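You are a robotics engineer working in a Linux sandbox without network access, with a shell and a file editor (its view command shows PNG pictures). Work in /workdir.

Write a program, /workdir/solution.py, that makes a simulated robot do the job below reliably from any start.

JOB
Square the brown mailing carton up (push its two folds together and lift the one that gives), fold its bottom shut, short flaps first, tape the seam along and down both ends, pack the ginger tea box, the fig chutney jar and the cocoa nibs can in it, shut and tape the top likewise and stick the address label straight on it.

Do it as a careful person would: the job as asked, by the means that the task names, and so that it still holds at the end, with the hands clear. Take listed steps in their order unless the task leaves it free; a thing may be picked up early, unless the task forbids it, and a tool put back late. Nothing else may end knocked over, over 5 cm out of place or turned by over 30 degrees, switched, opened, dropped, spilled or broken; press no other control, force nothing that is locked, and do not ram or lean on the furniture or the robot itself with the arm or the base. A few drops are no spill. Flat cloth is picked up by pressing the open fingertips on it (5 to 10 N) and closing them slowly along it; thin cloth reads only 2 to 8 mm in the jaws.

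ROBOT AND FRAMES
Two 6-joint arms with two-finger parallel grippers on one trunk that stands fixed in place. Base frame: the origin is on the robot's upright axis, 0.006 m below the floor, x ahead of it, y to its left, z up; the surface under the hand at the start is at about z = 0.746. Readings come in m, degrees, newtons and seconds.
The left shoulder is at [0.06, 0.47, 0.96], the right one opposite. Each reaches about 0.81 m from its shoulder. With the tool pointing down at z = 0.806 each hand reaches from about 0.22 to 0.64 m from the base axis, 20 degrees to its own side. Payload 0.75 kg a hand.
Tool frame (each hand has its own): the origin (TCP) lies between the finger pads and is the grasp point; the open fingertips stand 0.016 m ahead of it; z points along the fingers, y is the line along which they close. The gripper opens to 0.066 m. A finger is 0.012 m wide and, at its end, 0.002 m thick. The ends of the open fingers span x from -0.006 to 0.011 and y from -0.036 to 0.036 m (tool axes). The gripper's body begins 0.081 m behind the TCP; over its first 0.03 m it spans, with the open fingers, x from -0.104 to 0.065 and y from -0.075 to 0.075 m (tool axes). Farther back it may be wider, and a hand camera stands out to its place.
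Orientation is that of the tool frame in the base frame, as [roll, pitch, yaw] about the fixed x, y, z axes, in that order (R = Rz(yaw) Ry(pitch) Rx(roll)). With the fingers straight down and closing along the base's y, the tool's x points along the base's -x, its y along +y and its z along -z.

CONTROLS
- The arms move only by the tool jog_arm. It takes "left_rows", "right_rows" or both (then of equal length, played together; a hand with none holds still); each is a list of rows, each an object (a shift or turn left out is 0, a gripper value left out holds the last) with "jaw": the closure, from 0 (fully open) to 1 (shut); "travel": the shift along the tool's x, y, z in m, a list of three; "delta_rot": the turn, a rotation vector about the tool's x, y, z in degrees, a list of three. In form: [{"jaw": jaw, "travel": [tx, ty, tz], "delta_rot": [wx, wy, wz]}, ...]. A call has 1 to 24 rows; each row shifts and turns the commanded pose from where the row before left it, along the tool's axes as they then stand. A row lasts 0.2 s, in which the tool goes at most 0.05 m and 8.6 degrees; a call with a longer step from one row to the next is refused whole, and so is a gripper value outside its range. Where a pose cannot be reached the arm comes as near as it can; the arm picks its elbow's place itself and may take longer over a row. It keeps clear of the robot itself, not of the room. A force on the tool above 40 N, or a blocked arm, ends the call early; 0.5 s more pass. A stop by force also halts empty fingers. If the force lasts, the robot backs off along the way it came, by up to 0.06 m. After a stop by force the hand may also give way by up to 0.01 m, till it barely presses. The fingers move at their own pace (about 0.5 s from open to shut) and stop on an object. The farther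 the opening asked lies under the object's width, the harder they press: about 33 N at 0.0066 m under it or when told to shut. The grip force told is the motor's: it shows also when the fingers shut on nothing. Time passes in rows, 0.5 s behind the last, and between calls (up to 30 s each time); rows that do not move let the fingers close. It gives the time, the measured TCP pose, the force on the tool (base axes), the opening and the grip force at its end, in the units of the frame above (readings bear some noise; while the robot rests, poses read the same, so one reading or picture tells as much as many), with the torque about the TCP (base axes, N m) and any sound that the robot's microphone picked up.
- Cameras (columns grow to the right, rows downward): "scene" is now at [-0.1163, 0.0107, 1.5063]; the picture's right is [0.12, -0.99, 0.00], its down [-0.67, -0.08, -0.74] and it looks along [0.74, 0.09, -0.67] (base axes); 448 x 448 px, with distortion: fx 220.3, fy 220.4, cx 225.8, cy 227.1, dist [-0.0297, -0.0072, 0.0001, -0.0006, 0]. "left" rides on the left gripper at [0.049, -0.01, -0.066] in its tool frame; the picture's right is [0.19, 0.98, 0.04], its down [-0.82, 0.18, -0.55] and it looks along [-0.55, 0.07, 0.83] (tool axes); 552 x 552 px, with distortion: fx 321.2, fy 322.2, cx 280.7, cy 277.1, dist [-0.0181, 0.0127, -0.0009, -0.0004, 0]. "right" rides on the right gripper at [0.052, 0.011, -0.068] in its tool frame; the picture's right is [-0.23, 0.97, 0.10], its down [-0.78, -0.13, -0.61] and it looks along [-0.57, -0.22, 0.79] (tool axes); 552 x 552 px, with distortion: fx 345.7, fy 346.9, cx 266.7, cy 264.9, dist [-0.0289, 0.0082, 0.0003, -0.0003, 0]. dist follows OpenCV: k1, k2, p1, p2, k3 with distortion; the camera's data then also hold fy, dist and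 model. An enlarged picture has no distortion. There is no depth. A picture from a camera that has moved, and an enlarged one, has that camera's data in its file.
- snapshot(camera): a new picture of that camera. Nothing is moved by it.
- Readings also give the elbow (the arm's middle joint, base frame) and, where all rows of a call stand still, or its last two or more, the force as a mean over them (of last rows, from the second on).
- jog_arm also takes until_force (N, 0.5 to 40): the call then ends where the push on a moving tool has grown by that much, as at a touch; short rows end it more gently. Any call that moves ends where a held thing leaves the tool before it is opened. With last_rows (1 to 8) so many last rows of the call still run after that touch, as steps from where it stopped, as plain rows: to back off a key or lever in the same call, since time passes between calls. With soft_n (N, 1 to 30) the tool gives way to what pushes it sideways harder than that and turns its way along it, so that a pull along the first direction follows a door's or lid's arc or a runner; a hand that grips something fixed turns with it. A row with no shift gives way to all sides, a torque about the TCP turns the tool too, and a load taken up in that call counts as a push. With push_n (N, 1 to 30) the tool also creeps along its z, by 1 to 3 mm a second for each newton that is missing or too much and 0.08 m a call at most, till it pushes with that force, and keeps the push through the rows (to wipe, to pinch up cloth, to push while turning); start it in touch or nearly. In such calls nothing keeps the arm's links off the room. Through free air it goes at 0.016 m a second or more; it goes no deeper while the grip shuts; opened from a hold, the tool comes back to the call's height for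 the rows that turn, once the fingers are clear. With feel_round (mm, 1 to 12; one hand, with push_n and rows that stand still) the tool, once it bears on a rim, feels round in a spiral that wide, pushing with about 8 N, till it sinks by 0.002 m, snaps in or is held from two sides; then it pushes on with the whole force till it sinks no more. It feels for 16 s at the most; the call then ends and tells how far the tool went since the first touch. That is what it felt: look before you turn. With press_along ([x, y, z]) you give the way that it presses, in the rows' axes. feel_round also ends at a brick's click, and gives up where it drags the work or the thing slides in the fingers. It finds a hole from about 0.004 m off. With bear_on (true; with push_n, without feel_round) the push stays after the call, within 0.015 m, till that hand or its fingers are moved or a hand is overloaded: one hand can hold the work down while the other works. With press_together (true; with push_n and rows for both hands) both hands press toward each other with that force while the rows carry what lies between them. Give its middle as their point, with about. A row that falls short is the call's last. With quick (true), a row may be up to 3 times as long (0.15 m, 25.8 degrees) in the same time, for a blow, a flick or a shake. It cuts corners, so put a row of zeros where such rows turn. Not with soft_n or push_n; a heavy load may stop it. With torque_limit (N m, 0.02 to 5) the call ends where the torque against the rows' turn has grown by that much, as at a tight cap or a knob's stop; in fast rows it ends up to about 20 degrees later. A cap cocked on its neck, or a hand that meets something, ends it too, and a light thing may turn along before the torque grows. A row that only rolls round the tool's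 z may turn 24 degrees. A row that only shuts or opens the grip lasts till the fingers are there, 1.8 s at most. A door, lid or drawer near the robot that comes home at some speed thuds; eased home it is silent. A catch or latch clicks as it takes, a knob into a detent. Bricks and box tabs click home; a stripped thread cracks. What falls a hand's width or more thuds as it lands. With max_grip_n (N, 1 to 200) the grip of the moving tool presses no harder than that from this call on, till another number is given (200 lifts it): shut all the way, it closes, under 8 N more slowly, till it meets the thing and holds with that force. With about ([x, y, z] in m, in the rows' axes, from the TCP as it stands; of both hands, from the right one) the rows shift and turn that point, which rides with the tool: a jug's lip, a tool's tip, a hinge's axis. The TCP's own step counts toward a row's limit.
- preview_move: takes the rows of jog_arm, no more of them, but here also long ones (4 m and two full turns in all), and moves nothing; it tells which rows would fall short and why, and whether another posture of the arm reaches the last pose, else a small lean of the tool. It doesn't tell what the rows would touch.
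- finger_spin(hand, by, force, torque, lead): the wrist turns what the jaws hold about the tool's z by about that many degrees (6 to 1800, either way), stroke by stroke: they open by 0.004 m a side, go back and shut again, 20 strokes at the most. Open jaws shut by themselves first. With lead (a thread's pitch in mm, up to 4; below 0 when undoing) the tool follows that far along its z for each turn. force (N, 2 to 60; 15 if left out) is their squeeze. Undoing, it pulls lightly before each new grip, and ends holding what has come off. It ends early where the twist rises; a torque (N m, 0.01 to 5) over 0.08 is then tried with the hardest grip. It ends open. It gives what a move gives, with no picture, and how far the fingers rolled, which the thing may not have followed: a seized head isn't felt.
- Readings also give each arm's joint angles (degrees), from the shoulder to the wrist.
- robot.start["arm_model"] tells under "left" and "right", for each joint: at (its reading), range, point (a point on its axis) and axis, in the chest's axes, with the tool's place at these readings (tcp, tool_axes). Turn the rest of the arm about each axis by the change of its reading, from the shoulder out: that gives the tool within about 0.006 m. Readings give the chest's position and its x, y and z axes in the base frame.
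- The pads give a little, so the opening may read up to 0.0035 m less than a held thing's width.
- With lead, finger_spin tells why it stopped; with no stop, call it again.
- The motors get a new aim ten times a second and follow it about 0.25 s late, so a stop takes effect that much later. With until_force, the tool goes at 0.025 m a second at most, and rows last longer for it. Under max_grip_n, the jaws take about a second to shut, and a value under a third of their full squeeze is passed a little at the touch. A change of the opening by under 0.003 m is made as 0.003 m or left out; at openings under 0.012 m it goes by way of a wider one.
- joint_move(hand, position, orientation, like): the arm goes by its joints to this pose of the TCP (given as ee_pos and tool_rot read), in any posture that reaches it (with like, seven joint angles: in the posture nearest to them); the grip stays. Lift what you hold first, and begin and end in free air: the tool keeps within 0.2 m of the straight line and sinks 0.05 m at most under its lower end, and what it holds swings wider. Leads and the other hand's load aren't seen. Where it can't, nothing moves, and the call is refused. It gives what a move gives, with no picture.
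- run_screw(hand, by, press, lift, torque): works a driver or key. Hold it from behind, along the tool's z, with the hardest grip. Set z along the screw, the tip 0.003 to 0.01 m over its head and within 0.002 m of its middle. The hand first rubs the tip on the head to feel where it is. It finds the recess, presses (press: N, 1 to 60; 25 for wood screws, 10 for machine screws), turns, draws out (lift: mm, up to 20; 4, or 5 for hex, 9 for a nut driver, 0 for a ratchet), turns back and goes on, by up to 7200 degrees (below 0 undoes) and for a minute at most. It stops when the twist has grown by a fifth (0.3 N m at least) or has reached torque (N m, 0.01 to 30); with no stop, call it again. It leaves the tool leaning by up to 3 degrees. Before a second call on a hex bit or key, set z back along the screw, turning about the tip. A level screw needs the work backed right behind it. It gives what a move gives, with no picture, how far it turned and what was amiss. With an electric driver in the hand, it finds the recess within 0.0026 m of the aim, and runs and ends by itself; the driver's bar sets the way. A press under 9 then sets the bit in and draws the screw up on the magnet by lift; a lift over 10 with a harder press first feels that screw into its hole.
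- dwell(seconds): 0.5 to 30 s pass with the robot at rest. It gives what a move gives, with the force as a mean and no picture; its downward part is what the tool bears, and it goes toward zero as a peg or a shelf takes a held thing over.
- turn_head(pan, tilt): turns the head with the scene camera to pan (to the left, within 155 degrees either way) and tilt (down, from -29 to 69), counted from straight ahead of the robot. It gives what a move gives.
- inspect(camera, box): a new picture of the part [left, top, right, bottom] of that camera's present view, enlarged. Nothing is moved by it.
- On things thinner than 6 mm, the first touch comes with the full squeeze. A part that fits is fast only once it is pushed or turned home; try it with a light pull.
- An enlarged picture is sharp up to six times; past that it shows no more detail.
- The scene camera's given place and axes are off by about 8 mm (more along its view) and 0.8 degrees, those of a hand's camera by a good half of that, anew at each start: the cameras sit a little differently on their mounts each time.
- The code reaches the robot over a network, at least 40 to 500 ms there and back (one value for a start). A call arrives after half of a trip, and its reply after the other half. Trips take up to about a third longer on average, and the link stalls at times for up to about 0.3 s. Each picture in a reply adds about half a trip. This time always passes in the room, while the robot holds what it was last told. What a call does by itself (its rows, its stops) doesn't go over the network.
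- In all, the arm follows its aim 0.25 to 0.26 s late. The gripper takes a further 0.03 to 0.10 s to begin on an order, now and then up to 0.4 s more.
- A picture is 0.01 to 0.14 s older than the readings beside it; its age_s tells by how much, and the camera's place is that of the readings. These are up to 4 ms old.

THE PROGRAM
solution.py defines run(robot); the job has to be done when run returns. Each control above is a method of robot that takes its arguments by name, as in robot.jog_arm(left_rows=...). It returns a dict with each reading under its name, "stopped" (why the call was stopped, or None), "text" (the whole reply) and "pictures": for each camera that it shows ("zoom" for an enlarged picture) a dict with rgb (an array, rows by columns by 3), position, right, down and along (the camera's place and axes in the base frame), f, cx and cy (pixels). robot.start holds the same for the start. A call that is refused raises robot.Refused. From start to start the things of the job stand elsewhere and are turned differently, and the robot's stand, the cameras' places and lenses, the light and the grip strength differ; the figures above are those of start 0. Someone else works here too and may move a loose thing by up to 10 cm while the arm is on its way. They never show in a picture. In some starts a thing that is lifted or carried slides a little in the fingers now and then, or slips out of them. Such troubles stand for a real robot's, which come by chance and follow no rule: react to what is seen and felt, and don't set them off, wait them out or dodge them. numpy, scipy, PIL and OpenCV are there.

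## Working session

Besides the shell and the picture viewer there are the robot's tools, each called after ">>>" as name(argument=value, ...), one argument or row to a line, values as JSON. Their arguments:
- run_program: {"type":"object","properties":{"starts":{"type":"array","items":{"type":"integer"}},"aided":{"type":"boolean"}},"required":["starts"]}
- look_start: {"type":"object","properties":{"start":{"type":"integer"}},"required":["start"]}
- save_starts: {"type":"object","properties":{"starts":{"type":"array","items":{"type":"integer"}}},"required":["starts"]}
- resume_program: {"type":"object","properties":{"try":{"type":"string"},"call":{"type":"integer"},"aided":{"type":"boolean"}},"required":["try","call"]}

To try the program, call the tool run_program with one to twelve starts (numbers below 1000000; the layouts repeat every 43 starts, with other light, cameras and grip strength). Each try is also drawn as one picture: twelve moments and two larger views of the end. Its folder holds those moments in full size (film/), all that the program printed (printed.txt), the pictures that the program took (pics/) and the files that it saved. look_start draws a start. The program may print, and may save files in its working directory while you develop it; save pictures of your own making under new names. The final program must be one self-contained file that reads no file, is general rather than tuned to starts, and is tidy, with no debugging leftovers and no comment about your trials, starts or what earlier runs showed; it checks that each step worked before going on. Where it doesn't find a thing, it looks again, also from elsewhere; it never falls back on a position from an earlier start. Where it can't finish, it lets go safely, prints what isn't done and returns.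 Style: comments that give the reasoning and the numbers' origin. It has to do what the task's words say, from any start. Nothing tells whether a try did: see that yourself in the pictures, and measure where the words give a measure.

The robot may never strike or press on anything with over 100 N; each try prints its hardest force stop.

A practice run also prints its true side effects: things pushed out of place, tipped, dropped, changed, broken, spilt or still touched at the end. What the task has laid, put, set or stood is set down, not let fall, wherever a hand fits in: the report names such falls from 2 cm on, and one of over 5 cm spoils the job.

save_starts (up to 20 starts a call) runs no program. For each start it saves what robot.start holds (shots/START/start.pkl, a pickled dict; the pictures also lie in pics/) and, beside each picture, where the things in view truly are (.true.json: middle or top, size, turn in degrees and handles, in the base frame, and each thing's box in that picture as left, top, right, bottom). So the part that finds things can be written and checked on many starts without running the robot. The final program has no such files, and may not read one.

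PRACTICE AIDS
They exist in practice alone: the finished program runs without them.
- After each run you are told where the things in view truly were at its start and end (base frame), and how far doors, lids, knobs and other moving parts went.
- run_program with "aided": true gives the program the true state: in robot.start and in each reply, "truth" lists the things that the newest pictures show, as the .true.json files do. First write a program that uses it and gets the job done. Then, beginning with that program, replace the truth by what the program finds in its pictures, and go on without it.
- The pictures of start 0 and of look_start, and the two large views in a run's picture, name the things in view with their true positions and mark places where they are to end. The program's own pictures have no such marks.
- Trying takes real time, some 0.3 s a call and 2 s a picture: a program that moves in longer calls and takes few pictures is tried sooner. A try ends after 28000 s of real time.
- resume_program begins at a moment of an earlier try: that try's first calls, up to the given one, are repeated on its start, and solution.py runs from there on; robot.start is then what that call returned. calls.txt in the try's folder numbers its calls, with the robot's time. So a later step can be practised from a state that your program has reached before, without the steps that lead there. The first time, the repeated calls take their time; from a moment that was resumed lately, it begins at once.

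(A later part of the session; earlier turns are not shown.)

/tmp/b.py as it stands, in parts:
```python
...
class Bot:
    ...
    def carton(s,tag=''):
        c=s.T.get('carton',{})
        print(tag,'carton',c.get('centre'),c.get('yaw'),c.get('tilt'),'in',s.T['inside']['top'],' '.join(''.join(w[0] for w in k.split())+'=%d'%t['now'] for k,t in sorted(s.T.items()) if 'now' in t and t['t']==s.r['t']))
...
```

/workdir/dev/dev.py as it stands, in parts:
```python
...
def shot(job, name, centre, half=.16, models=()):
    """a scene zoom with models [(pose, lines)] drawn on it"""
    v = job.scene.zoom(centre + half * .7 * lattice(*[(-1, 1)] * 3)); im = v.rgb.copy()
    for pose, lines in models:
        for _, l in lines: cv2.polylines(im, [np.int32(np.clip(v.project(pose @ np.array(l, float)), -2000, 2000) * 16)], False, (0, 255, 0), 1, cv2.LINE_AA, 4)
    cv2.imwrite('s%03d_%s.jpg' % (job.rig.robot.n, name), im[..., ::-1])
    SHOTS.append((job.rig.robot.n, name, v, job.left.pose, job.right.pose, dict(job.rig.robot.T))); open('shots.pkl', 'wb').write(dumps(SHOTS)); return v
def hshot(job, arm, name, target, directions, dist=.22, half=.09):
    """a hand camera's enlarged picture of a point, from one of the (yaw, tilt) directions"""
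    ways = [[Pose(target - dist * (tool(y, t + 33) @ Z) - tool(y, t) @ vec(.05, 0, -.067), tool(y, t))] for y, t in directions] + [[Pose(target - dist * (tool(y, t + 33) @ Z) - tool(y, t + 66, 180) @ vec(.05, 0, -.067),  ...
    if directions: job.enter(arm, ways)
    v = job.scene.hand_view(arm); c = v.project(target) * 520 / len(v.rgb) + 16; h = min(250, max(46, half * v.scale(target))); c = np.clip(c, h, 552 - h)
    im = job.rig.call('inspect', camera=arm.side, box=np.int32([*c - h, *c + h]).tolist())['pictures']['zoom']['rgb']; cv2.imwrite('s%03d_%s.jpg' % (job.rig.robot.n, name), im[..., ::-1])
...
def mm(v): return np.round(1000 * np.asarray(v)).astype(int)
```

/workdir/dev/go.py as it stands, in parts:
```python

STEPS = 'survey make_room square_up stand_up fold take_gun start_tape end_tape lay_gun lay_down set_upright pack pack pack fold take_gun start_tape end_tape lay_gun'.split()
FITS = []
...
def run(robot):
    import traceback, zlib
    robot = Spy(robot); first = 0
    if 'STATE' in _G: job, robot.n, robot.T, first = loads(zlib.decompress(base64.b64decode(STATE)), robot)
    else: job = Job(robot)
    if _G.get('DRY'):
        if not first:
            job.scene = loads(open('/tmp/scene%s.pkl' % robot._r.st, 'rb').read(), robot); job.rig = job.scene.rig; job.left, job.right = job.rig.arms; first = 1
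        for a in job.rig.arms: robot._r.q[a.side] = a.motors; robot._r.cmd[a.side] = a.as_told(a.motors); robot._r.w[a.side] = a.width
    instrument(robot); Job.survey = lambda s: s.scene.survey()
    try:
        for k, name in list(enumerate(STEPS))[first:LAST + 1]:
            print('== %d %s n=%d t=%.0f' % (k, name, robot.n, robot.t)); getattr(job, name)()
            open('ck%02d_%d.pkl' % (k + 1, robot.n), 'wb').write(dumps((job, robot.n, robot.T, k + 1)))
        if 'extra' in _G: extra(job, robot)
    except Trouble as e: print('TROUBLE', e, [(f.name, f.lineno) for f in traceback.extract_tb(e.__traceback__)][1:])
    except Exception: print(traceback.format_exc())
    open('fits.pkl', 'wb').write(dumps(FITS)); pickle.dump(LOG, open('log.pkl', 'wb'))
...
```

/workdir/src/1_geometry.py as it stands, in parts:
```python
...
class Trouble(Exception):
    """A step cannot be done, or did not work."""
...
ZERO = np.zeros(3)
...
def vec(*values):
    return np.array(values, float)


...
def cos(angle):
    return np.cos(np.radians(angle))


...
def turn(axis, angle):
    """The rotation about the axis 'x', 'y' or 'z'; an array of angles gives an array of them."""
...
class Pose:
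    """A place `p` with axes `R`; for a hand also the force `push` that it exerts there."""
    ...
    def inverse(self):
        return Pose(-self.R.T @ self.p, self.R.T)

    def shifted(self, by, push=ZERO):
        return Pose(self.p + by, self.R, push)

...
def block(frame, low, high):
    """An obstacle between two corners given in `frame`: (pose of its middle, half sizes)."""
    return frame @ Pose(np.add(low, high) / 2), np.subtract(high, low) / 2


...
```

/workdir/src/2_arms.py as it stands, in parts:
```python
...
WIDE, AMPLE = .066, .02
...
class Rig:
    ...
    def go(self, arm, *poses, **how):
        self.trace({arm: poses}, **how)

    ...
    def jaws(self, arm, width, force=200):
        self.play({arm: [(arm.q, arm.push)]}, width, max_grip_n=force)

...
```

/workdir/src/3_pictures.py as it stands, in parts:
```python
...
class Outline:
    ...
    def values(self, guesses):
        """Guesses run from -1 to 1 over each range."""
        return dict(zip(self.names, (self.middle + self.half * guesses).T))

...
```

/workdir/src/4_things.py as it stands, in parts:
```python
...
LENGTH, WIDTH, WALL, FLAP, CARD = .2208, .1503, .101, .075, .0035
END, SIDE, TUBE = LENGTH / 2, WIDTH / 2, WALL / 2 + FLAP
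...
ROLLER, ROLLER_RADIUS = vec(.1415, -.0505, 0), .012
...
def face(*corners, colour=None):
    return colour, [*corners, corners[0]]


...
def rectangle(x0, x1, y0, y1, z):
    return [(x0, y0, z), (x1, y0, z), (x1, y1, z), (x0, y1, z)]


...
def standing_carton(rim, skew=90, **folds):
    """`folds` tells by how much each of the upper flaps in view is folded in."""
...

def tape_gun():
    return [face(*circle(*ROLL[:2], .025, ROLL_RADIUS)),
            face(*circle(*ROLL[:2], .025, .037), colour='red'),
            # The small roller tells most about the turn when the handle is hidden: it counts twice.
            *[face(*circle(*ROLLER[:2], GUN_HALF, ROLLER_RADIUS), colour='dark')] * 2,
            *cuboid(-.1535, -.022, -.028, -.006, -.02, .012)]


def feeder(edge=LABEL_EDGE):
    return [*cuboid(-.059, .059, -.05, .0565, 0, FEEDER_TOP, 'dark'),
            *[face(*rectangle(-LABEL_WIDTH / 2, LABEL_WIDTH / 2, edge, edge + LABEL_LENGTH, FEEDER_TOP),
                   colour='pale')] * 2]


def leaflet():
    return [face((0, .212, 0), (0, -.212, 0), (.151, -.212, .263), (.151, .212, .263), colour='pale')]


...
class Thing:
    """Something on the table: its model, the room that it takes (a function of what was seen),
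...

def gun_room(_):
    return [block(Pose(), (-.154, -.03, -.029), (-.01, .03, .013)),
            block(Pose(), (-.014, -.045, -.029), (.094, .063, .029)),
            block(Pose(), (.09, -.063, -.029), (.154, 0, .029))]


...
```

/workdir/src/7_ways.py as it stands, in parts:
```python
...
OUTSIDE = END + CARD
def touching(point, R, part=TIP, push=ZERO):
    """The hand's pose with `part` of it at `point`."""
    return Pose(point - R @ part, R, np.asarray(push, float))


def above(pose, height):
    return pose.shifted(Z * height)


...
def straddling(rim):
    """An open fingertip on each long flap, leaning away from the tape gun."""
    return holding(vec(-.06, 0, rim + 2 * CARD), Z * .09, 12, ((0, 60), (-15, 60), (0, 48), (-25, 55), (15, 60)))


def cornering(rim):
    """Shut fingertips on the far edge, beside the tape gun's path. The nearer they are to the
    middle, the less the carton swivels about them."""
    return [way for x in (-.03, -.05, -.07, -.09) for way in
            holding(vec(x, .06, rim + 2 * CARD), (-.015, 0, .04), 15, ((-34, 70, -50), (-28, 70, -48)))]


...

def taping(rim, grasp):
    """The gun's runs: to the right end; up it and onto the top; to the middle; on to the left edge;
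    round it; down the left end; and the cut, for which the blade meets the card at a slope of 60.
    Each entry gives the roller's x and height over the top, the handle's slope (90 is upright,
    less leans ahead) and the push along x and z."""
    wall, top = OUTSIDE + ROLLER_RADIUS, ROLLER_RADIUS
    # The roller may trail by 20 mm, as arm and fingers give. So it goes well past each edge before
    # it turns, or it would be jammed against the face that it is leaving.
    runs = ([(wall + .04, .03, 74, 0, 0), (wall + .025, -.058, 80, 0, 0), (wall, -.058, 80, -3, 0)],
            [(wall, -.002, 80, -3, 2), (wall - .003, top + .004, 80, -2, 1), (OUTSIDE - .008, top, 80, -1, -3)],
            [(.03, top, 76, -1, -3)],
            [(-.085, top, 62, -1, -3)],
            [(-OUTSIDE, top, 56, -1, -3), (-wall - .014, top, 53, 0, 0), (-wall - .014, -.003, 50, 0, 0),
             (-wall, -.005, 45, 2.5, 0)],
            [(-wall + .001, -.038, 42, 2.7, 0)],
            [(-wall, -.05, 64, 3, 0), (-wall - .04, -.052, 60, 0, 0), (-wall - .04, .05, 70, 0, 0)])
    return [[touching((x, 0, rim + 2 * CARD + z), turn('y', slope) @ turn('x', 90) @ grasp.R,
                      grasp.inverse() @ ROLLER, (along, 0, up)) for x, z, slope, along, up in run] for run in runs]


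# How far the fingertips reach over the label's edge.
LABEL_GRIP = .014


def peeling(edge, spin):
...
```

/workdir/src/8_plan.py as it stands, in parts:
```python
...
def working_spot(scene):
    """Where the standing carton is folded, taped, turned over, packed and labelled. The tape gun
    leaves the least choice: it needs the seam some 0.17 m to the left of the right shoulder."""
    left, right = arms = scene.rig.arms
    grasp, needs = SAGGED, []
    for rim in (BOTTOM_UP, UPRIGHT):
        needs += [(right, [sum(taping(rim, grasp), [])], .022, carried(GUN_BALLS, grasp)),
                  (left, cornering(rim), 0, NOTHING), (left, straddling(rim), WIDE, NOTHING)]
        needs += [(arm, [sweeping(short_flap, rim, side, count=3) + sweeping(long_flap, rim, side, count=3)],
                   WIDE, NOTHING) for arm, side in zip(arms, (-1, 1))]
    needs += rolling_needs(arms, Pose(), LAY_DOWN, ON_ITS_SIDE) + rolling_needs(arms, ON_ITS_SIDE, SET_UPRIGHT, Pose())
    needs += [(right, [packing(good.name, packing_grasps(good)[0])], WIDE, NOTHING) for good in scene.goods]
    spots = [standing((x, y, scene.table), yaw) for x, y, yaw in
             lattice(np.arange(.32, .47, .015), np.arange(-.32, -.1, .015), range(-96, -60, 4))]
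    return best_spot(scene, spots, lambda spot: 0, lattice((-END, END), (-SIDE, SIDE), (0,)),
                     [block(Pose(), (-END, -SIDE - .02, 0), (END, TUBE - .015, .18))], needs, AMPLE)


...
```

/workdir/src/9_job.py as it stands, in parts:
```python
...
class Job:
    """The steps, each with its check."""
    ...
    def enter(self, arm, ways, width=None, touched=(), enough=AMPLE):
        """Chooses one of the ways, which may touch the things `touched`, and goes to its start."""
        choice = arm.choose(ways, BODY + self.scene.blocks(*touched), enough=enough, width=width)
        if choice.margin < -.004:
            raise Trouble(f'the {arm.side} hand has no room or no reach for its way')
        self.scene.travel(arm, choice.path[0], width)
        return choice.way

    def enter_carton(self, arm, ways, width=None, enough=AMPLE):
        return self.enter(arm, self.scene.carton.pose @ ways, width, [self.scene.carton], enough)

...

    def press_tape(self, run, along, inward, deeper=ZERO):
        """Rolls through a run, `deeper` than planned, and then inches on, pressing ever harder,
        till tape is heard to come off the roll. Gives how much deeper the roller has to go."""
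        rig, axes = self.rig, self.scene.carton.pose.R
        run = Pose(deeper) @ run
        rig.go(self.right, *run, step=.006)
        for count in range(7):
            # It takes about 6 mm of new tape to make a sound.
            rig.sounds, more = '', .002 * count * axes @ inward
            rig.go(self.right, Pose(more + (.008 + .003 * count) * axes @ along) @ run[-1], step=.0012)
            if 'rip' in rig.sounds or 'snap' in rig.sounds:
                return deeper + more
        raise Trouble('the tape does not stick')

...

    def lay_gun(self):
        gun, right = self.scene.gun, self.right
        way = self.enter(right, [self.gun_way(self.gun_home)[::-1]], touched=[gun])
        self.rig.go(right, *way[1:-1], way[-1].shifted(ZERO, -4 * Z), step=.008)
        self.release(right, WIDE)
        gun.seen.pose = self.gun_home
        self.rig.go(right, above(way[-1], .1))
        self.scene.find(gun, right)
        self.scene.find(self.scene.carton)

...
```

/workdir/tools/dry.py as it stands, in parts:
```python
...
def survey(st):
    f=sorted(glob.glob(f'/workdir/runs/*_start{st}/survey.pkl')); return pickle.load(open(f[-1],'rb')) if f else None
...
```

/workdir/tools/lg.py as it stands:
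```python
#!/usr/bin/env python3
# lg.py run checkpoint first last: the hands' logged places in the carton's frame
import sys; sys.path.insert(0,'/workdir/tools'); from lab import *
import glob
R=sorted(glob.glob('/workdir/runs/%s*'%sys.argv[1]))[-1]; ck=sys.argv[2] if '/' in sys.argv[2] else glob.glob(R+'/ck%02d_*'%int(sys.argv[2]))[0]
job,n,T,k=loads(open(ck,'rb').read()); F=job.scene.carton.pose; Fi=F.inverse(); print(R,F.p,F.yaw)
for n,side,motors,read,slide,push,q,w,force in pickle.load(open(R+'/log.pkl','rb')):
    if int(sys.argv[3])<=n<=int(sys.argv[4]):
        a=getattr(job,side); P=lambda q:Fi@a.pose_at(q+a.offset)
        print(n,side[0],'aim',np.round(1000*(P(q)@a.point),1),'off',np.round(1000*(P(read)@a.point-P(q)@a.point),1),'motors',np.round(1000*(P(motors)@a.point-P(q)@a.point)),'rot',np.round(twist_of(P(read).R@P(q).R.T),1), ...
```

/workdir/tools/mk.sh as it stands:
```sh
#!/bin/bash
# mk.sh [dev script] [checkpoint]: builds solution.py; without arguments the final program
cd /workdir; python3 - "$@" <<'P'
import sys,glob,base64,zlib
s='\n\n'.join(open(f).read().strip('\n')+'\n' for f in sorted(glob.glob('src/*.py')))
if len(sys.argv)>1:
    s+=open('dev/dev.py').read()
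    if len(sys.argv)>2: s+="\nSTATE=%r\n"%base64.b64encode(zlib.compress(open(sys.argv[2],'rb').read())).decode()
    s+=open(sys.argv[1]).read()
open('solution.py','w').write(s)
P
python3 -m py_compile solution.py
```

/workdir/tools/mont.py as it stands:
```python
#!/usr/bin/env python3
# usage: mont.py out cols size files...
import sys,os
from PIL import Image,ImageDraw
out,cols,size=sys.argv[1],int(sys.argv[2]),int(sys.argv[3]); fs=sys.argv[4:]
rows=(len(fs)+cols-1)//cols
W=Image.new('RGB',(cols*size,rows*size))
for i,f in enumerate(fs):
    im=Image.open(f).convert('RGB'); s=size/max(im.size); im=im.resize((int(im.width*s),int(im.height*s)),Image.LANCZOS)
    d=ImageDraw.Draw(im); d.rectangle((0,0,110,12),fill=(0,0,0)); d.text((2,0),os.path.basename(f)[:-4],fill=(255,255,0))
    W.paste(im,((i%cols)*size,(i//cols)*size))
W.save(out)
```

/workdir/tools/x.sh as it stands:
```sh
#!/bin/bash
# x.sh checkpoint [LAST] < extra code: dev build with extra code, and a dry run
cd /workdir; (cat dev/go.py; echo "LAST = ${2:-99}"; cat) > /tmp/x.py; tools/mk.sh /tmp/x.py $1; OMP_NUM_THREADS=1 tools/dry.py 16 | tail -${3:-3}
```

View /tmp/m.png

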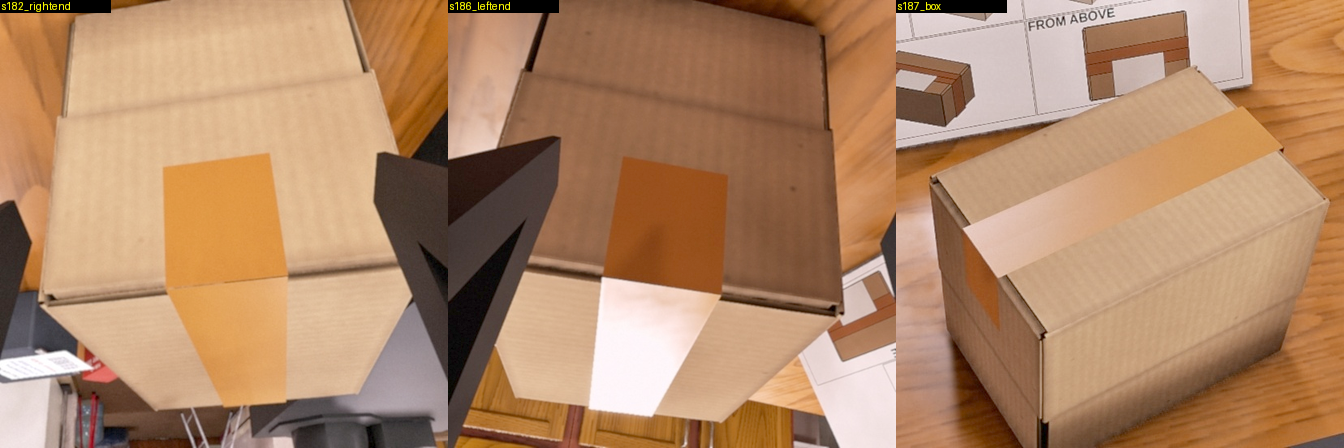

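```bash
cd /workdir && python3 - <<'E'
import sys; sys.path.insert(0,'tools'); from ed import *
cut("def taping(rim, grasp):","# How far the fingertips reach over",'''def taping(rim, grasp):
    """The gun's runs, by name. Each entry gives the roller's x and height over the top, the
    handle's slope (90 is upright, less leans ahead) and the push along x and z."""
    wall, top = OUTSIDE + ROLLER_RADIUS - .003, ROLLER_RADIUS - .002
    # The roller may trail by 20 mm, as arm and fingers give. So it goes well past each edge before
    # it turns, or it would be jammed against the face that it is leaving.
    runs = {'near': [(wall + .04, .03, 74, 0, 0)],
            'right end': [(wall + .025, -.06, 80, 0, 0), (wall, -.06, 80, -3, 0), (wall, -.044, 80, -3, 0)],
            'right edge': [(wall, -.002, 80, -3, 2), (wall, top + .006, 80, -2, 1), (END - .005, top, 80, -1, -3)],
            'first third': [(.03, top, 76, -1, -3)],
            'second third': [(-.05, top, 66, -1, -3)],
            'last third': [(-.1, top, 58, -1, -3)],
            'left edge': [(-OUTSIDE, top, 56, -1, -3), (-wall - .017, top + .002, 53, 0, 0),
                          (-wall - .017, -.003, 50, 0, 0), (-wall, -.006, 45, 2.7, 0), (-wall, -.022, 43, 2.7, 0)],
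            'left end': [(-wall + .002, -.05, 42, 2.7, 0)],
            # The blade meets the card at a slope of about 60.
            'cut': [(-wall + .002, -.052, 64, 3, 0)],
            'away': [(-wall - .04, -.052, 60, 0, 0), (-wall - .04, .05, 70, 0, 0), (.1, .05, 76, 0, 0)]}
    return {name: [touching((x, 0, rim + 2 * CARD + z), turn('y', slope) @ turn('x', 90) @ grasp.R,
                            grasp.inverse() @ ROLLER, (along, 0, up)) for x, z, slope, along, up in run]
            for name, run in runs.items()}


''')
sub("[sum(taping(rim, grasp), [])], .022","[sum(taping(rim, grasp).values(), [])], .022")
cut("    def press_tape(self","    def lay_gun(self):",'''    def roll_tape(self, run, deeper, inward, sound='rip', anew=False):
        """Takes the gun through a run, `deeper` than planned. Tape sticks only where the roller
        bears on it, and is heard every 20 mm or so. If it is not, presses farther `inward`: at the
        run's end, which lays the slack tape too, or all `anew`. Gives how much deeper it had to go."""
        for _ in range(8):
            self.rig.sounds = ''
            self.rig.go(self.right, *self.scene.carton.pose @ Pose(deeper) @ run, step=.005)
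            if sound in self.rig.sounds or 'snap' in self.rig.sounds:
                return deeper
            deeper, run = deeper + .0025 * inward, run if anew else run[-1:]
        raise Trouble('the tape does not stick')

    def tape(self):
        rig, scene, left, right = self.rig, self.scene, self.left, self.right
        frame, rim = scene.carton.pose, scene.carton.seen.rim
        runs = taping(rim, self.grasp)
        rig.go(left, self.enter_carton(left, straddling(rim), WIDE)[1], step=.008)
        self.enter(right, [frame @ sum(runs.values(), [])], touched=[scene.carton, scene.gun])
        deeper = self.roll_tape(runs['right end'], ZERO, -X, anew=True)
        rig.go(right, *frame @ Pose(deeper) @ runs['right edge'], step=.005)
        deeper = self.roll_tape(runs['first third'], ZERO, -Z)
        # The tape holds the flaps by now, so the left hand can get out of its path.
        rig.go(left, above(left.aim, .04).shifted(frame.R @ (-.04, 0, 0)))
        rig.go(left, self.enter_carton(left, cornering(rim), 0, .006)[1], step=.008)
        for third in ('second third', 'last third'):
            deeper = self.roll_tape(runs[third], deeper, -Z)
        rig.go(right, *frame @ Pose(deeper) @ runs['left edge'], step=.005)
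        deeper = self.roll_tape(runs['left end'], deeper, X)
        if 'snap' not in rig.sounds:
            self.roll_tape(runs['cut'], deeper, X, 'snap')
        rig.go(right, *frame @ runs['away'], step=.012)
        rig.go(left, above(left.aim, .05))
        scene.carton = Thing('carton', shut_carton, shut_room, frame, 20, rim=(rim, rim), skew=(82, 98))

''')
sub('''def tape_gun():''','''def shut_carton(rim, skew=90):
    top = [(x + y * cos(skew), y, z) for x, y, z in rectangle(-END, END, -SIDE, SIDE, rim + CARD)]
    return [*standing_carton(rim, skew), face(*top)]


def tape_gun():''')
sub('''def gun_room(_):''','''def shut_room(seen):
    return [block(Pose(), (-END, -SIDE, 0), (END, SIDE, seen.rim + 2 * CARD))]


def gun_room(_):''')
sub("take_gun start_tape end_tape lay_gun lay_down set_upright pack pack pack fold take_gun start_tape end_tape lay_gun","take_gun tape nop lay_gun lay_down set_upright pack pack pack fold take_gun tape nop lay_gun")
sub("Job.survey = lambda s: s.scene.survey()","Job.survey = lambda s: s.scene.survey(); Job.nop = lambda s: None")
E
tools/x.sh runs/064_start16/ck16_272.pkl 99 30 <<'E' | grep -E "enter|==|TROUBLE|Error|gap"
def extra(job, robot):
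    F = job.scene.carton.pose
    job.rig.jaws(job.left, WIDE)
    hshot(job, job.right, 'rightend', F @ vec(END, 0, .08), [(F.yaw + 180 + a, t) for t in (25, 10) for a in (0, -20, -40)])
    shot(job, 'box', F @ vec(0, 0, .1), .12)
    shot(job, 'leaf', job.scene.leaflet.pose @ vec(.04, -.0, .06), .1)
    shot(job, 'feed', job.scene.feeder.pose @ vec(0, 0, .06), .07)
E
```

```text
== 16 tape n=272 t=0
  272 enter left 0.020 #1 [ -57.   40.   68.  116.  -33. -102.]
  274 enter right 0.020 #0 [ 31. -27. 134. 127. -29.  46.]
  282 enter left 0.014 #5 [ -45.   54.   60.   98.  -54. -122.]
== 17 nop n=292 t=72
== 18 lay_gun n=292 t=72
  292 enter right 0.020 #0 [  -9.    3.  141.  122.  -15. -100.]
  298 enter right 0.020 #0 [  -6.   13.  110.   25.   68. -123.]
== dry 16: 33 calls, 5 pics, sim 100 s, cpu 1 s
```

```bash
cd /workdir && tools/mk.sh /tmp/x.py runs/064_start16/ck15_267.pkl;  OMP_NUM_THREADS=1 tools/dry.py 16 | grep -E "enter|== dry|TROUBLE|Error|gap"
```

```text
  267 enter right 0.020 #1 [-11.  -2. 135. -12.  35.  36.]
  271 enter left 0.020 #1 [ -57.   40.   68.  116.  -33. -102.]
  273 enter right 0.020 #0 [ 32. -26. 131. 133. -33.  40.]
  280 enter left 0.014 #5 [ -45.   54.   60.   98.  -54. -122.]
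  290 enter right 0.019 #0 [-14.   2. 125.  -8.  39.  27.]
  296 enter right 0.020 #0 [  -6.   13.  110. -155.  -68.   57.]
== dry 16: 36 calls, 5 pics, sim 109 s, cpu 1 s
```

>>> resume_program(
  try="064_start16",
  call=267,
  aided=true,
)

```text
start 16: the program ran to its end; ended at 943 s after 45 calls; force stops 0; side effects: none; picture: runs/070_start16/film.png
truly, at the start (base frame, m): brown mailing carton middle [0.44, -0.133, 0.739], turned -101.0 degrees; ginger tea box middle [0.271, 0.129, 0.766], turned -34.0 degrees; brown mailing carton inside top [0.396, -0.124, 0.815], turned -101.0 degrees; fig chutney jar middle [0.41, 0.119, 0.77], turned -80.0 degrees; cocoa nibs can middle [0.339, 0.207, 0.77], turned -114.0 degrees; address label middle [0.537, 0.135, 0.812], turned -70.0 degrees; brown mailing carton front bottom flap middle [0.352, -0.116, 0.739], turned to 0.0 degrees (shut 90.0, open 0.0); brown mailing carton back bottom flap middle [0.324, -0.263, 0.748], turned to 0.0 degrees (shut 90.0, open 0.0); brown mailing carton back wall middle [0.412, -0.28, 0.748], turned to 178.0 degrees (shut 90.0, open 0.0); brown mailing carton left bottom flap middle [0.363, -0.082, 0.745], turned to 0.0 degrees (shut 90.0, open 0.0); brown mailing carton left wall middle [0.446, -0.098, 0.745], turned to 2.0 degrees (shut 90.0, open 0.0); brown mailing carton front top flap middle [0.527, -0.149, 0.739], turned to 0.0 degrees (shut 90.0, open 0.0); brown mailing carton back top flap middle [0.499, -0.296, 0.748], turned to 0.0 degrees (shut 90.0, open 0.0); brown mailing carton left top flap middle [0.53, -0.114, 0.745], turned to 0.0 degrees (shut 90.0, open 0.0); label feeder middle [0.561, 0.144, 0.774], turned -70.0 degrees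; carton leaflet middle [0.695, -0.222, 0.87], turned -92.0 degrees
truly, at the end (base frame, m): brown mailing carton middle [0.434, -0.189, 0.789], turned -73.0 degrees; address label middle [0.537, 0.135, 0.812], turned -70.0 degrees; brown mailing carton left top flap middle [0.34, -0.141, 0.836], turned to 89.9 degrees (shut 90.0, open 0.0); brown mailing carton front top flap middle [0.398, -0.2, 0.84], turned to 90.2 degrees (shut 90.0, open 0.0); brown mailing carton left wall middle [0.328, -0.105, 0.789], turned to 89.9 degrees (shut 90.0, open 0.0); brown mailing carton back top flap middle [0.324, -0.223, 0.84], turned to 90.2 degrees (shut 90.0, open 0.0); brown mailing carton right wall middle [0.393, -0.319, 0.789], turned to 89.9 degrees (shut 90.0, open 0.0); brown mailing carton right top flap middle [0.382, -0.282, 0.836], turned to 89.9 degrees (shut 90.0, open 0.0); brown mailing carton left bottom flap middle [0.34, -0.141, 0.742], turned to 89.7 degrees (shut 90.0, open 0.0); brown mailing carton front bottom flap middle [0.398, -0.2, 0.739], turned to 90.0 degrees (shut 90.0, open 0.0); brown mailing carton back wall middle [0.287, -0.234, 0.789], turned to 90.1 degrees (shut 90.0, open 0.0); red tape gun middle [0.432, -0.576, 0.766], turned -34.0 degrees; brown mailing carton right bottom flap middle [0.382, -0.282, 0.742], turned to 89.7 degrees (shut 90.0, open 0.0); brown mailing carton back bottom flap middle [0.324, -0.223, 0.739], turned to 90.0 degrees (shut 90.0, open 0.0); carton leaflet middle [0.695, -0.222, 0.87], turned -92.0 degrees; label feeder middle [0.561, 0.144, 0.774], turned -70.0 degrees
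truly, parts that move: brown mailing carton front bottom flap turns from 90 (shut) to 0 (open) degrees: 0 at the start, 0 to 90.3 on the way, 90 at the end; brown mailing carton back bottom flap turns from 90 (shut) to 0 (open) degrees: 0 at the start, 0 to 90.3 on the way, 90 at the end; brown mailing carton back wall turns from 90 (shut) to 0 (open) degrees: 178 at the start, 90.1 to 178 on the way, 90.1 at the end; brown mailing carton left bottom flap turns from 90 (shut) to 0 (open) degrees: 0 at the start, 0 to 90 on the way, 89.7 at the end; brown mailing carton left wall turns from 90 (shut) to 0 (open) degrees: 2 at the start, 2 to 89.9 on the way, 89.9 at the end; brown mailing carton front top flap turns from 90 (shut) to 0 (open) degrees: 0 at the start, 0 to 90.3 on the way, 90.2 at the end; brown mailing carton back top flap turns from 90 (shut) to 0 (open) degrees: 0 at the start, 0 to 90.2 on the way, 90.2 at the end; brown mailing carton left top flap turns from 90 (shut) to 0 (open) degrees: 0 at the start, 0 to 90 on the way, 89.9 at the end
== 15 take_gun n=267 t=810
  267 enter right 0.020 #1 [-11.  -2. 135. -12.  35.  36.]
  269 look tape gun(hand) q0.81 (0.434 -0.579 -38) moved [ 1. -1.]  err [1. 1.] 0 
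== 16 tape n=272 t=822
  272 enter left 0.020 #1 [ -57.   40.   68.  116.  -33. -102.]
  274 enter right 0.020 #0 [ 32. -26. 131. 133. -33.  40.]
   TXT 282 heard: rip, snap, rip
   TXT 283 heard: rip, rip
   TXT 284 heard: rip, rip
  285 enter left 0.014 #5 [ -45.   54.   60.   98.  -54. -122.]
   TXT 288 heard: rip, rip, rip, rip
   TXT 289 heard: rip, rip, rip
   TXT 290 heard: rip
   TXT 291 heard: rip
   TXT 292 heard: rip
   TXT 293 heard: snap, rip, snap
== 17 nop n=296 t=910
== 18 lay_gun n=296 t=910
  296 enter right 0.019 #0 [-14.   2. 125.  -8.  39.  27.]
   TXT 297 right hand out of reach, approached as far as the arm can: row 23 (row 23: the arm can't take that pose from this posture; short by 0.01 m and 4.0 degrees)
  303 look tape gun(hand) q0.83 (0.432 -0.574 -34) moved [ 1. -1.]  err [0. 2.] -0 
  304 look carton q0.71 (0.363 -0.212 -75) moved [4. 0.] rim=0.101 skew=92.2
        true tilt 90 yaw -75.0 mid [ 0.36  -0.212  0.789] front [0.434, -0.189, 0.789] bbf=90 btf=90 bw=90 fbf=90 ftf=90 lbf=90 ltf=90 lw=90 rbf=90 rtf=90 rw=90
  305 enter right 0.020 #0 [  -6.   14.  108. -155.  -69.   57.]
```

```bash
cd /workdir/runs/070_start16 && ls ck*; ../../tools/mont.py /tmp/m.png 4 400 s*end* s*box* s*leaf* s*feed*; ../../tools/lg.py 070 16 277 294 | cut -c1-130
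```

```text
ck16_272.pkl
ck17_296.pkl
ck18_296.pkl
ck19_304.pkl
/workdir/runs/070_start16 [ 0.3594 -0.2118  0.7373] -75.6766510928852
278 r aim [122.9  -0.   64. ] off [-2.2 -1.3 -2.9] motors [-20.  14.  19.] rot [-0.4  0.2  1.2] push [-3. -0.  0.] felt [-6.7 -1. 
279 r aim [120.4  -0.   64. ] off [-2.1 -0.6 -3.6] motors [-20.  14.  19.] rot [-0.2  0.2  1. ] push [-3. -0.  0.] felt [-7.3 -1.9
280 r aim [117.9  -0.   64. ] off [-2.6 -1.8 -3.2] motors [-20.  14.  19.] rot [-0.5  0.1  1. ] push [-3. -0.  0.] felt [-7.  -2. 
281 r aim [115.4  -0.   64. ] off [-4.  -1.7 -4.4] motors [-21.  14.  19.] rot [-0.5  0.2  1.4] push [-3. -0.  0.] felt [-3.8 -1.8
282 r aim [112.9  -0.   64. ] off [-3.9 -2.6 -4.3] motors [-21.  14.  19.] rot [-0.7  0.3  1.3] push [-3. -0.  0.] felt [-3.7 -1.8
283 r aim [ 95.4  -0.  118. ] off [-4.8  3.   2.9] motors [-6.  7.  7.] rot [0.7 0.6 0.5] push [-1. -0. -3.] felt [-5.8  6.3  2.5]
284 r aim [ 30.   0. 118.] off [-2.3  1.9  2. ] motors [-8.  6.  7.] rot [0.7 0.5 0.9] push [-1. -0. -3.] felt [-9.1  5.6 -0.1]
285 l aim [-97.1  -0.8 153.2] off [ 0.4 -1.8  0.3] motors [ 2.  2. 30.] rot [ 0.2 -0.1  0.2] push [0. 0. 0.] felt [-13.   -3.8   5
286 l aim [-81.7  63.3 151.8] off [-0.9 -0.7 -0.9] motors [-0.  1.  4.] rot [0.1 0.2 0.1] push [0. 0. 0.] felt [-0.5  0.2 -3. ]
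287 l aim [-66.7  63.3 111.8] off [-2.5  2.3 -2. ] motors [ -4.  -0. -31.] rot [0.3 0.3 0.8] push [  0.   0. -15.] felt [ 20.2   6
288 r aim [-50.  -0. 118.] off [-3.5 -0.9  0.9] motors [-10.   2.   5.] rot [0.1 0.7 0.7] push [-1. -0. -3.] felt [-11.7   5.7   0
289 r aim [-100.    0.  118.] off [-4.3 -1.4  0.6] motors [-10.   2.   5.] rot [0.1 0.8 0.8] push [-1. -0. -3.] felt [-14.3   4.7 
291 r aim [-122.9   -0.    86. ] off [-4.9 -8.  -0.7] motors [11.  1. 18.] rot [0.2 0.6 0.3] push [2.7 0.  0. ] felt [-10.6   6.1 
292 r aim [-120.9   -0.    58. ] off [-6.5 -6.7  1.1] motors [13.  1. 15.] rot [0.4 1.  0.5] push [2.7 0.  0. ] felt [11.9 -1.2 -1
293 r aim [-120.9   -0.    56. ] off [-7.7 -8.4  3.9] motors [16.  5. 25.] rot [0.3 0.3 1.1] push [3. 0. 0.] felt [23.8 -3.1  2.2]
```

View /tmp/m.png

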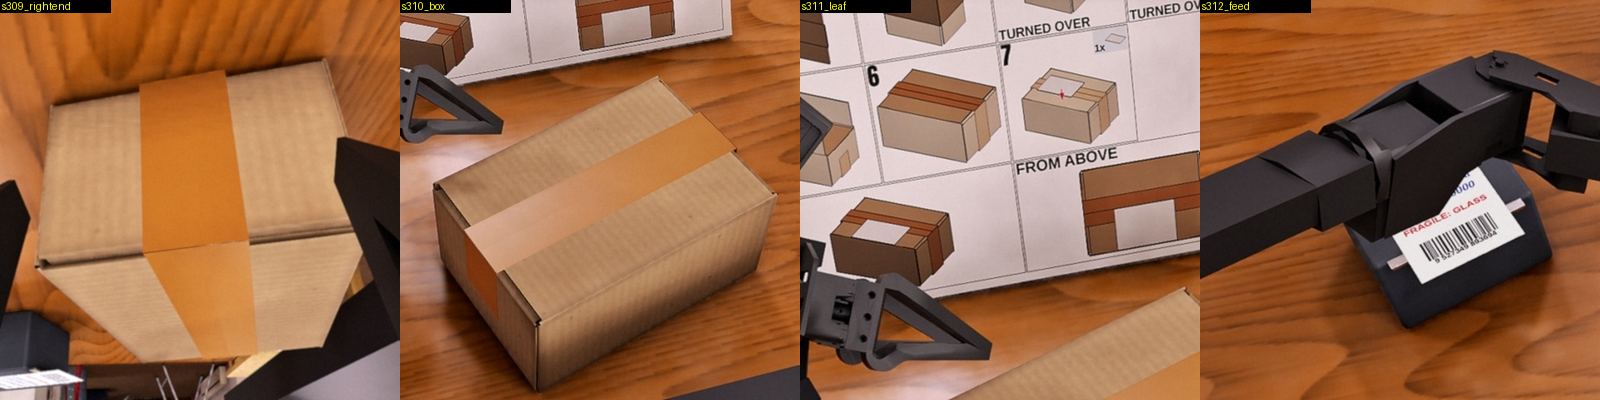

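```bash
cd /workdir && cat >> dev/dev.py <<'E'
def gun_truth(job):
    T = job.rig.robot.T; F = job.scene.carton.pose; G = job.right.pose @ job.grasp.inverse(); t = T['red tape gun']
    c = G.inverse() @ vec(*t['centre']); h = G.inverse() @ vec(*t['handles'][0]) - vec(-.094, -.018, 0); r = c + (c - h) * 1.5 * vec(0, 1, 1)
    return 'centre %s handle %s roller %s wall %s' % (mm(c), mm(h), mm(F.inverse() @ (G @ (ROLLER + r))), mm(F.inverse() @ vec(*T['left wall']['centre']))[:2])
E
tools/x.sh runs/070_start16/ck16_272.pkl 5 30 <<'E' | grep -E "enter|==|TROUBLE|Error|gap"
def extra(job, robot):
    rig, scene, left, right = job.rig, job.scene, job.left, job.right
    F, rim = scene.carton.pose, scene.carton.seen.rim; runs = taping(rim, job.grasp)
    def say(tag): shot(job, tag, F @ vec(0, 0, .15), .16); print(robot.n, tag, 'is', mm(F.inverse() @ (right.pose @ right.point)), gun_truth(job))
    rig.go(left, job.enter_carton(left, straddling(rim), WIDE)[1], step=.008)
    job.enter(right, [F @ sum(runs.values(), [])], touched=[scene.carton, scene.gun]); say('near')
    rig.go(right, *F @ runs['right end'][:2], step=.005); say('touch')
    for k in range(1, 8): rig.go(right, F @ Pose(Z * .008 * k) @ runs['right end'][1], step=.005); say('up')
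E
```

```text
  272 enter left 0.020 #1 [ -57.   40.   68.  116.  -33. -102.]
  274 enter right 0.020 #0 [ 32. -26. 131. 133. -33.  40.]
== dry 16: 21 calls, 9 pics, sim 35 s, cpu 1 s
```

>>> resume_program(
  try="070_start16",
  call=272,
  aided=true,
)

```text
start 16: the program ran to its end; ended at 858 s after 21 calls; force stops 0; side effects: parcel back top is still touched; parcel front top is still touched; parcel gun is still touched; picture: runs/071_start16/film.png
truly, at the start (base frame, m): brown mailing carton middle [0.44, -0.133, 0.739], turned -101.0 degrees; ginger tea box middle [0.271, 0.129, 0.766], turned -34.0 degrees; brown mailing carton inside top [0.396, -0.124, 0.815], turned -101.0 degrees; fig chutney jar middle [0.41, 0.119, 0.77], turned -80.0 degrees; cocoa nibs can middle [0.339, 0.207, 0.77], turned -114.0 degrees; address label middle [0.537, 0.135, 0.812], turned -70.0 degrees; brown mailing carton front bottom flap middle [0.352, -0.116, 0.739], turned to 0.0 degrees (shut 90.0, open 0.0); brown mailing carton back bottom flap middle [0.324, -0.263, 0.748], turned to 0.0 degrees (shut 90.0, open 0.0); brown mailing carton back wall middle [0.412, -0.28, 0.748], turned to 178.0 degrees (shut 90.0, open 0.0); brown mailing carton left bottom flap middle [0.363, -0.082, 0.745], turned to 0.0 degrees (shut 90.0, open 0.0); brown mailing carton left wall middle [0.446, -0.098, 0.745], turned to 2.0 degrees (shut 90.0, open 0.0); brown mailing carton front top flap middle [0.527, -0.149, 0.739], turned to 0.0 degrees (shut 90.0, open 0.0); brown mailing carton back top flap middle [0.499, -0.296, 0.748], turned to 0.0 degrees (shut 90.0, open 0.0); brown mailing carton left top flap middle [0.53, -0.114, 0.745],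 turned to 0.0 degrees (shut 90.0, open 0.0); label feeder middle [0.561, 0.144, 0.774], turned -70.0 degrees; carton leaflet middle [0.695, -0.222, 0.87], turned -92.0 degrees
truly, at the end (base frame, m): brown mailing carton middle [0.433, -0.191, 0.789], turned -75.0 degrees; ginger tea box middle [0.372, -0.234, 0.772], turned 7.0 degrees; address label middle [0.537, 0.135, 0.812], turned -70.0 degrees; brown mailing carton left top flap middle [0.34, -0.139, 0.836], turned to 89.8 degrees (shut 90.0, open 0.0); red tape gun middle [0.386, -0.352, 0.995], turned -127.0 degrees; brown mailing carton left wall middle [0.33, -0.103, 0.789], turned to 89.8 degrees (shut 90.0, open 0.0); brown mailing carton front top flap middle [0.396, -0.201, 0.84], turned to 90.1 degrees (shut 90.0, open 0.0); brown mailing carton back top flap middle [0.321, -0.221, 0.84], turned to 90.1 degrees (shut 90.0, open 0.0); brown mailing carton left bottom flap middle [0.34, -0.139, 0.742], turned to 89.7 degrees (shut 90.0, open 0.0); brown mailing carton back wall middle [0.284, -0.23, 0.789], turned to 90.2 degrees (shut 90.0, open 0.0); brown mailing carton right top flap middle [0.377, -0.282, 0.836], turned to 89.8 degrees (shut 90.0, open 0.0); brown mailing carton right wall middle [0.387, -0.319, 0.789], turned to 89.8 degrees (shut 90.0, open 0.0); carton leaflet middle [0.695, -0.222, 0.87], turned -92.0 degrees; label feeder middle [0.561, 0.144, 0.774], turned -70.0 degrees
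truly, parts that move: brown mailing carton front bottom flap turns from 90 (shut) to 0 (open) degrees: 0 at the start, 0 to 0 on the way, 0 at the end; brown mailing carton back bottom flap turns from 90 (shut) to 0 (open) degrees: 0 at the start, 0 to 90.1 on the way, 90 at the end; brown mailing carton back wall turns from 90 (shut) to 0 (open) degrees: 178 at the start, 90.2 to 178 on the way, 90.2 at the end; brown mailing carton left bottom flap turns from 90 (shut) to 0 (open) degrees: 0 at the start, 0 to 89.7 on the way, 89.7 at the end; brown mailing carton left wall turns from 90 (shut) to 0 (open) degrees: 2 at the start, 2 to 89.8 on the way, 89.8 at the end; brown mailing carton front top flap turns from 90 (shut) to 0 (open) degrees: 0 at the start, 0 to 90.1 on the way, 90.1 at the end; brown mailing carton back top flap turns from 90 (shut) to 0 (open) degrees: 0 at the start, 0 to 90.1 on the way, 90.1 at the end; brown mailing carton left top flap turns from 90 (shut) to 0 (open) degrees: 0 at the start, 0 to 89.8 on the way, 89.8 at the end
  272 enter left 0.020 #1 [ -57.   40.   68.  116.  -33. -102.]
  274 enter right 0.020 #0 [ 32. -26. 131. 133. -33.  40.]
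277 near is [164   1 137] centre [-5 -1 12] handle [ -1   0 -11] roller [160 -46 140] wall [-113   -2]
279 touch is [122   1  48] centre [-4  1 12] handle [ -1  -1 -10] roller [125 -45  52] wall [-113   -2]
281 up is [120   0  53] centre [-4  0 11] handle [ -1  -2 -10] roller [124 -42  58] wall [-113   -2]
283 up is [120  -1  60] centre [-4  1 11] handle [ -1  -1 -10] roller [125 -43  64] wall [-113   -2]
285 up is [120   0  69] centre [-4  1 12] handle [  0  -1 -10] roller [125 -45  73] wall [-113   -2]
287 up is [120   0  78] centre [-4  1 11] handle [ -1  -1 -10] roller [125 -42  82] wall [-113   -2]
289 up is [120   1  85] centre [-4  1 11] handle [ -1  -1 -10] roller [125 -42  90] wall [-113   -2]
291 up is [118   1  95] centre [-4  2 12] handle [ 0 -1 -9] roller [125 -43 100] wall [-113   -2]
293 up is [113   4 106] centre [-4  0 11] handle [ -1  -1 -10] roller [115 -38 110] wall [-113   -2]
```

```bash
cd /workdir && f=$(grep -l "^level" runs/*/printed.txt | tail -1); echo $f; cut -c1-170 $f; d=$(dirname $f); tools/mont.py /tmp/m.png 6 270 $(ls $d/pics/*zoom.png)
```

```text
runs/047_start16/printed.txt
shut [0.538, 0.135, 0.818] -70.0 0 [0.812, 0.825] [0.561, 0.144, 0.774]
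 l t 43.0 err [-0.9  5.1  4.8] rot [-0.  -0.4  0.5] F [3.8, -5.5, 0.2] w 0.0
pull [0.531, 0.132, 0.824] -70.0 21 [0.812, 0.837] [0.561, 0.144, 0.774]
 l t 45.2 err [5.8 7.6 0.4] rot [ 0.  -0.3  0.6] F [19.0, -5.6, -6.6] w 0.0
pull [0.518, 0.127, 0.82] -70.0 4 [0.812, 0.829] [0.561, 0.144, 0.774]
 l t 48.2 err [ 1.1  4.6 -5.3] rot [0.5 0.1 0.3] F [9.9, -7.1, -7.9] w 0.0
pull [0.495, 0.117, 0.83] -70.0 20 [0.812, 0.848] [0.561, 0.144, 0.774]
 l t 51.8 err [-1.6  1.9 -5.9] rot [0.3 0.1 0.2] F [6.4, -9.8, -8.4] w 0.0
free [0.461, 0.106, 0.849] -70.0 35 [0.819, 0.879] [0.561, 0.144, 0.774]
 l t 55.0 err [-1.7  3.7 -5.4] rot [0.5 0.4 0.4] F [5.4, -11.7, -5.0] w 0.0
CK free 36
level [0.468, 0.106, 0.871] -70.0 18 [0.857, 0.884] [0.561, 0.144, 0.774]
 l t 57.2 err [-1.9  1.7 -2.1] rot [-0.1  0.6  0.1] F [-2.9, 10.2, 4.0] w 0.0
CK level 39
```

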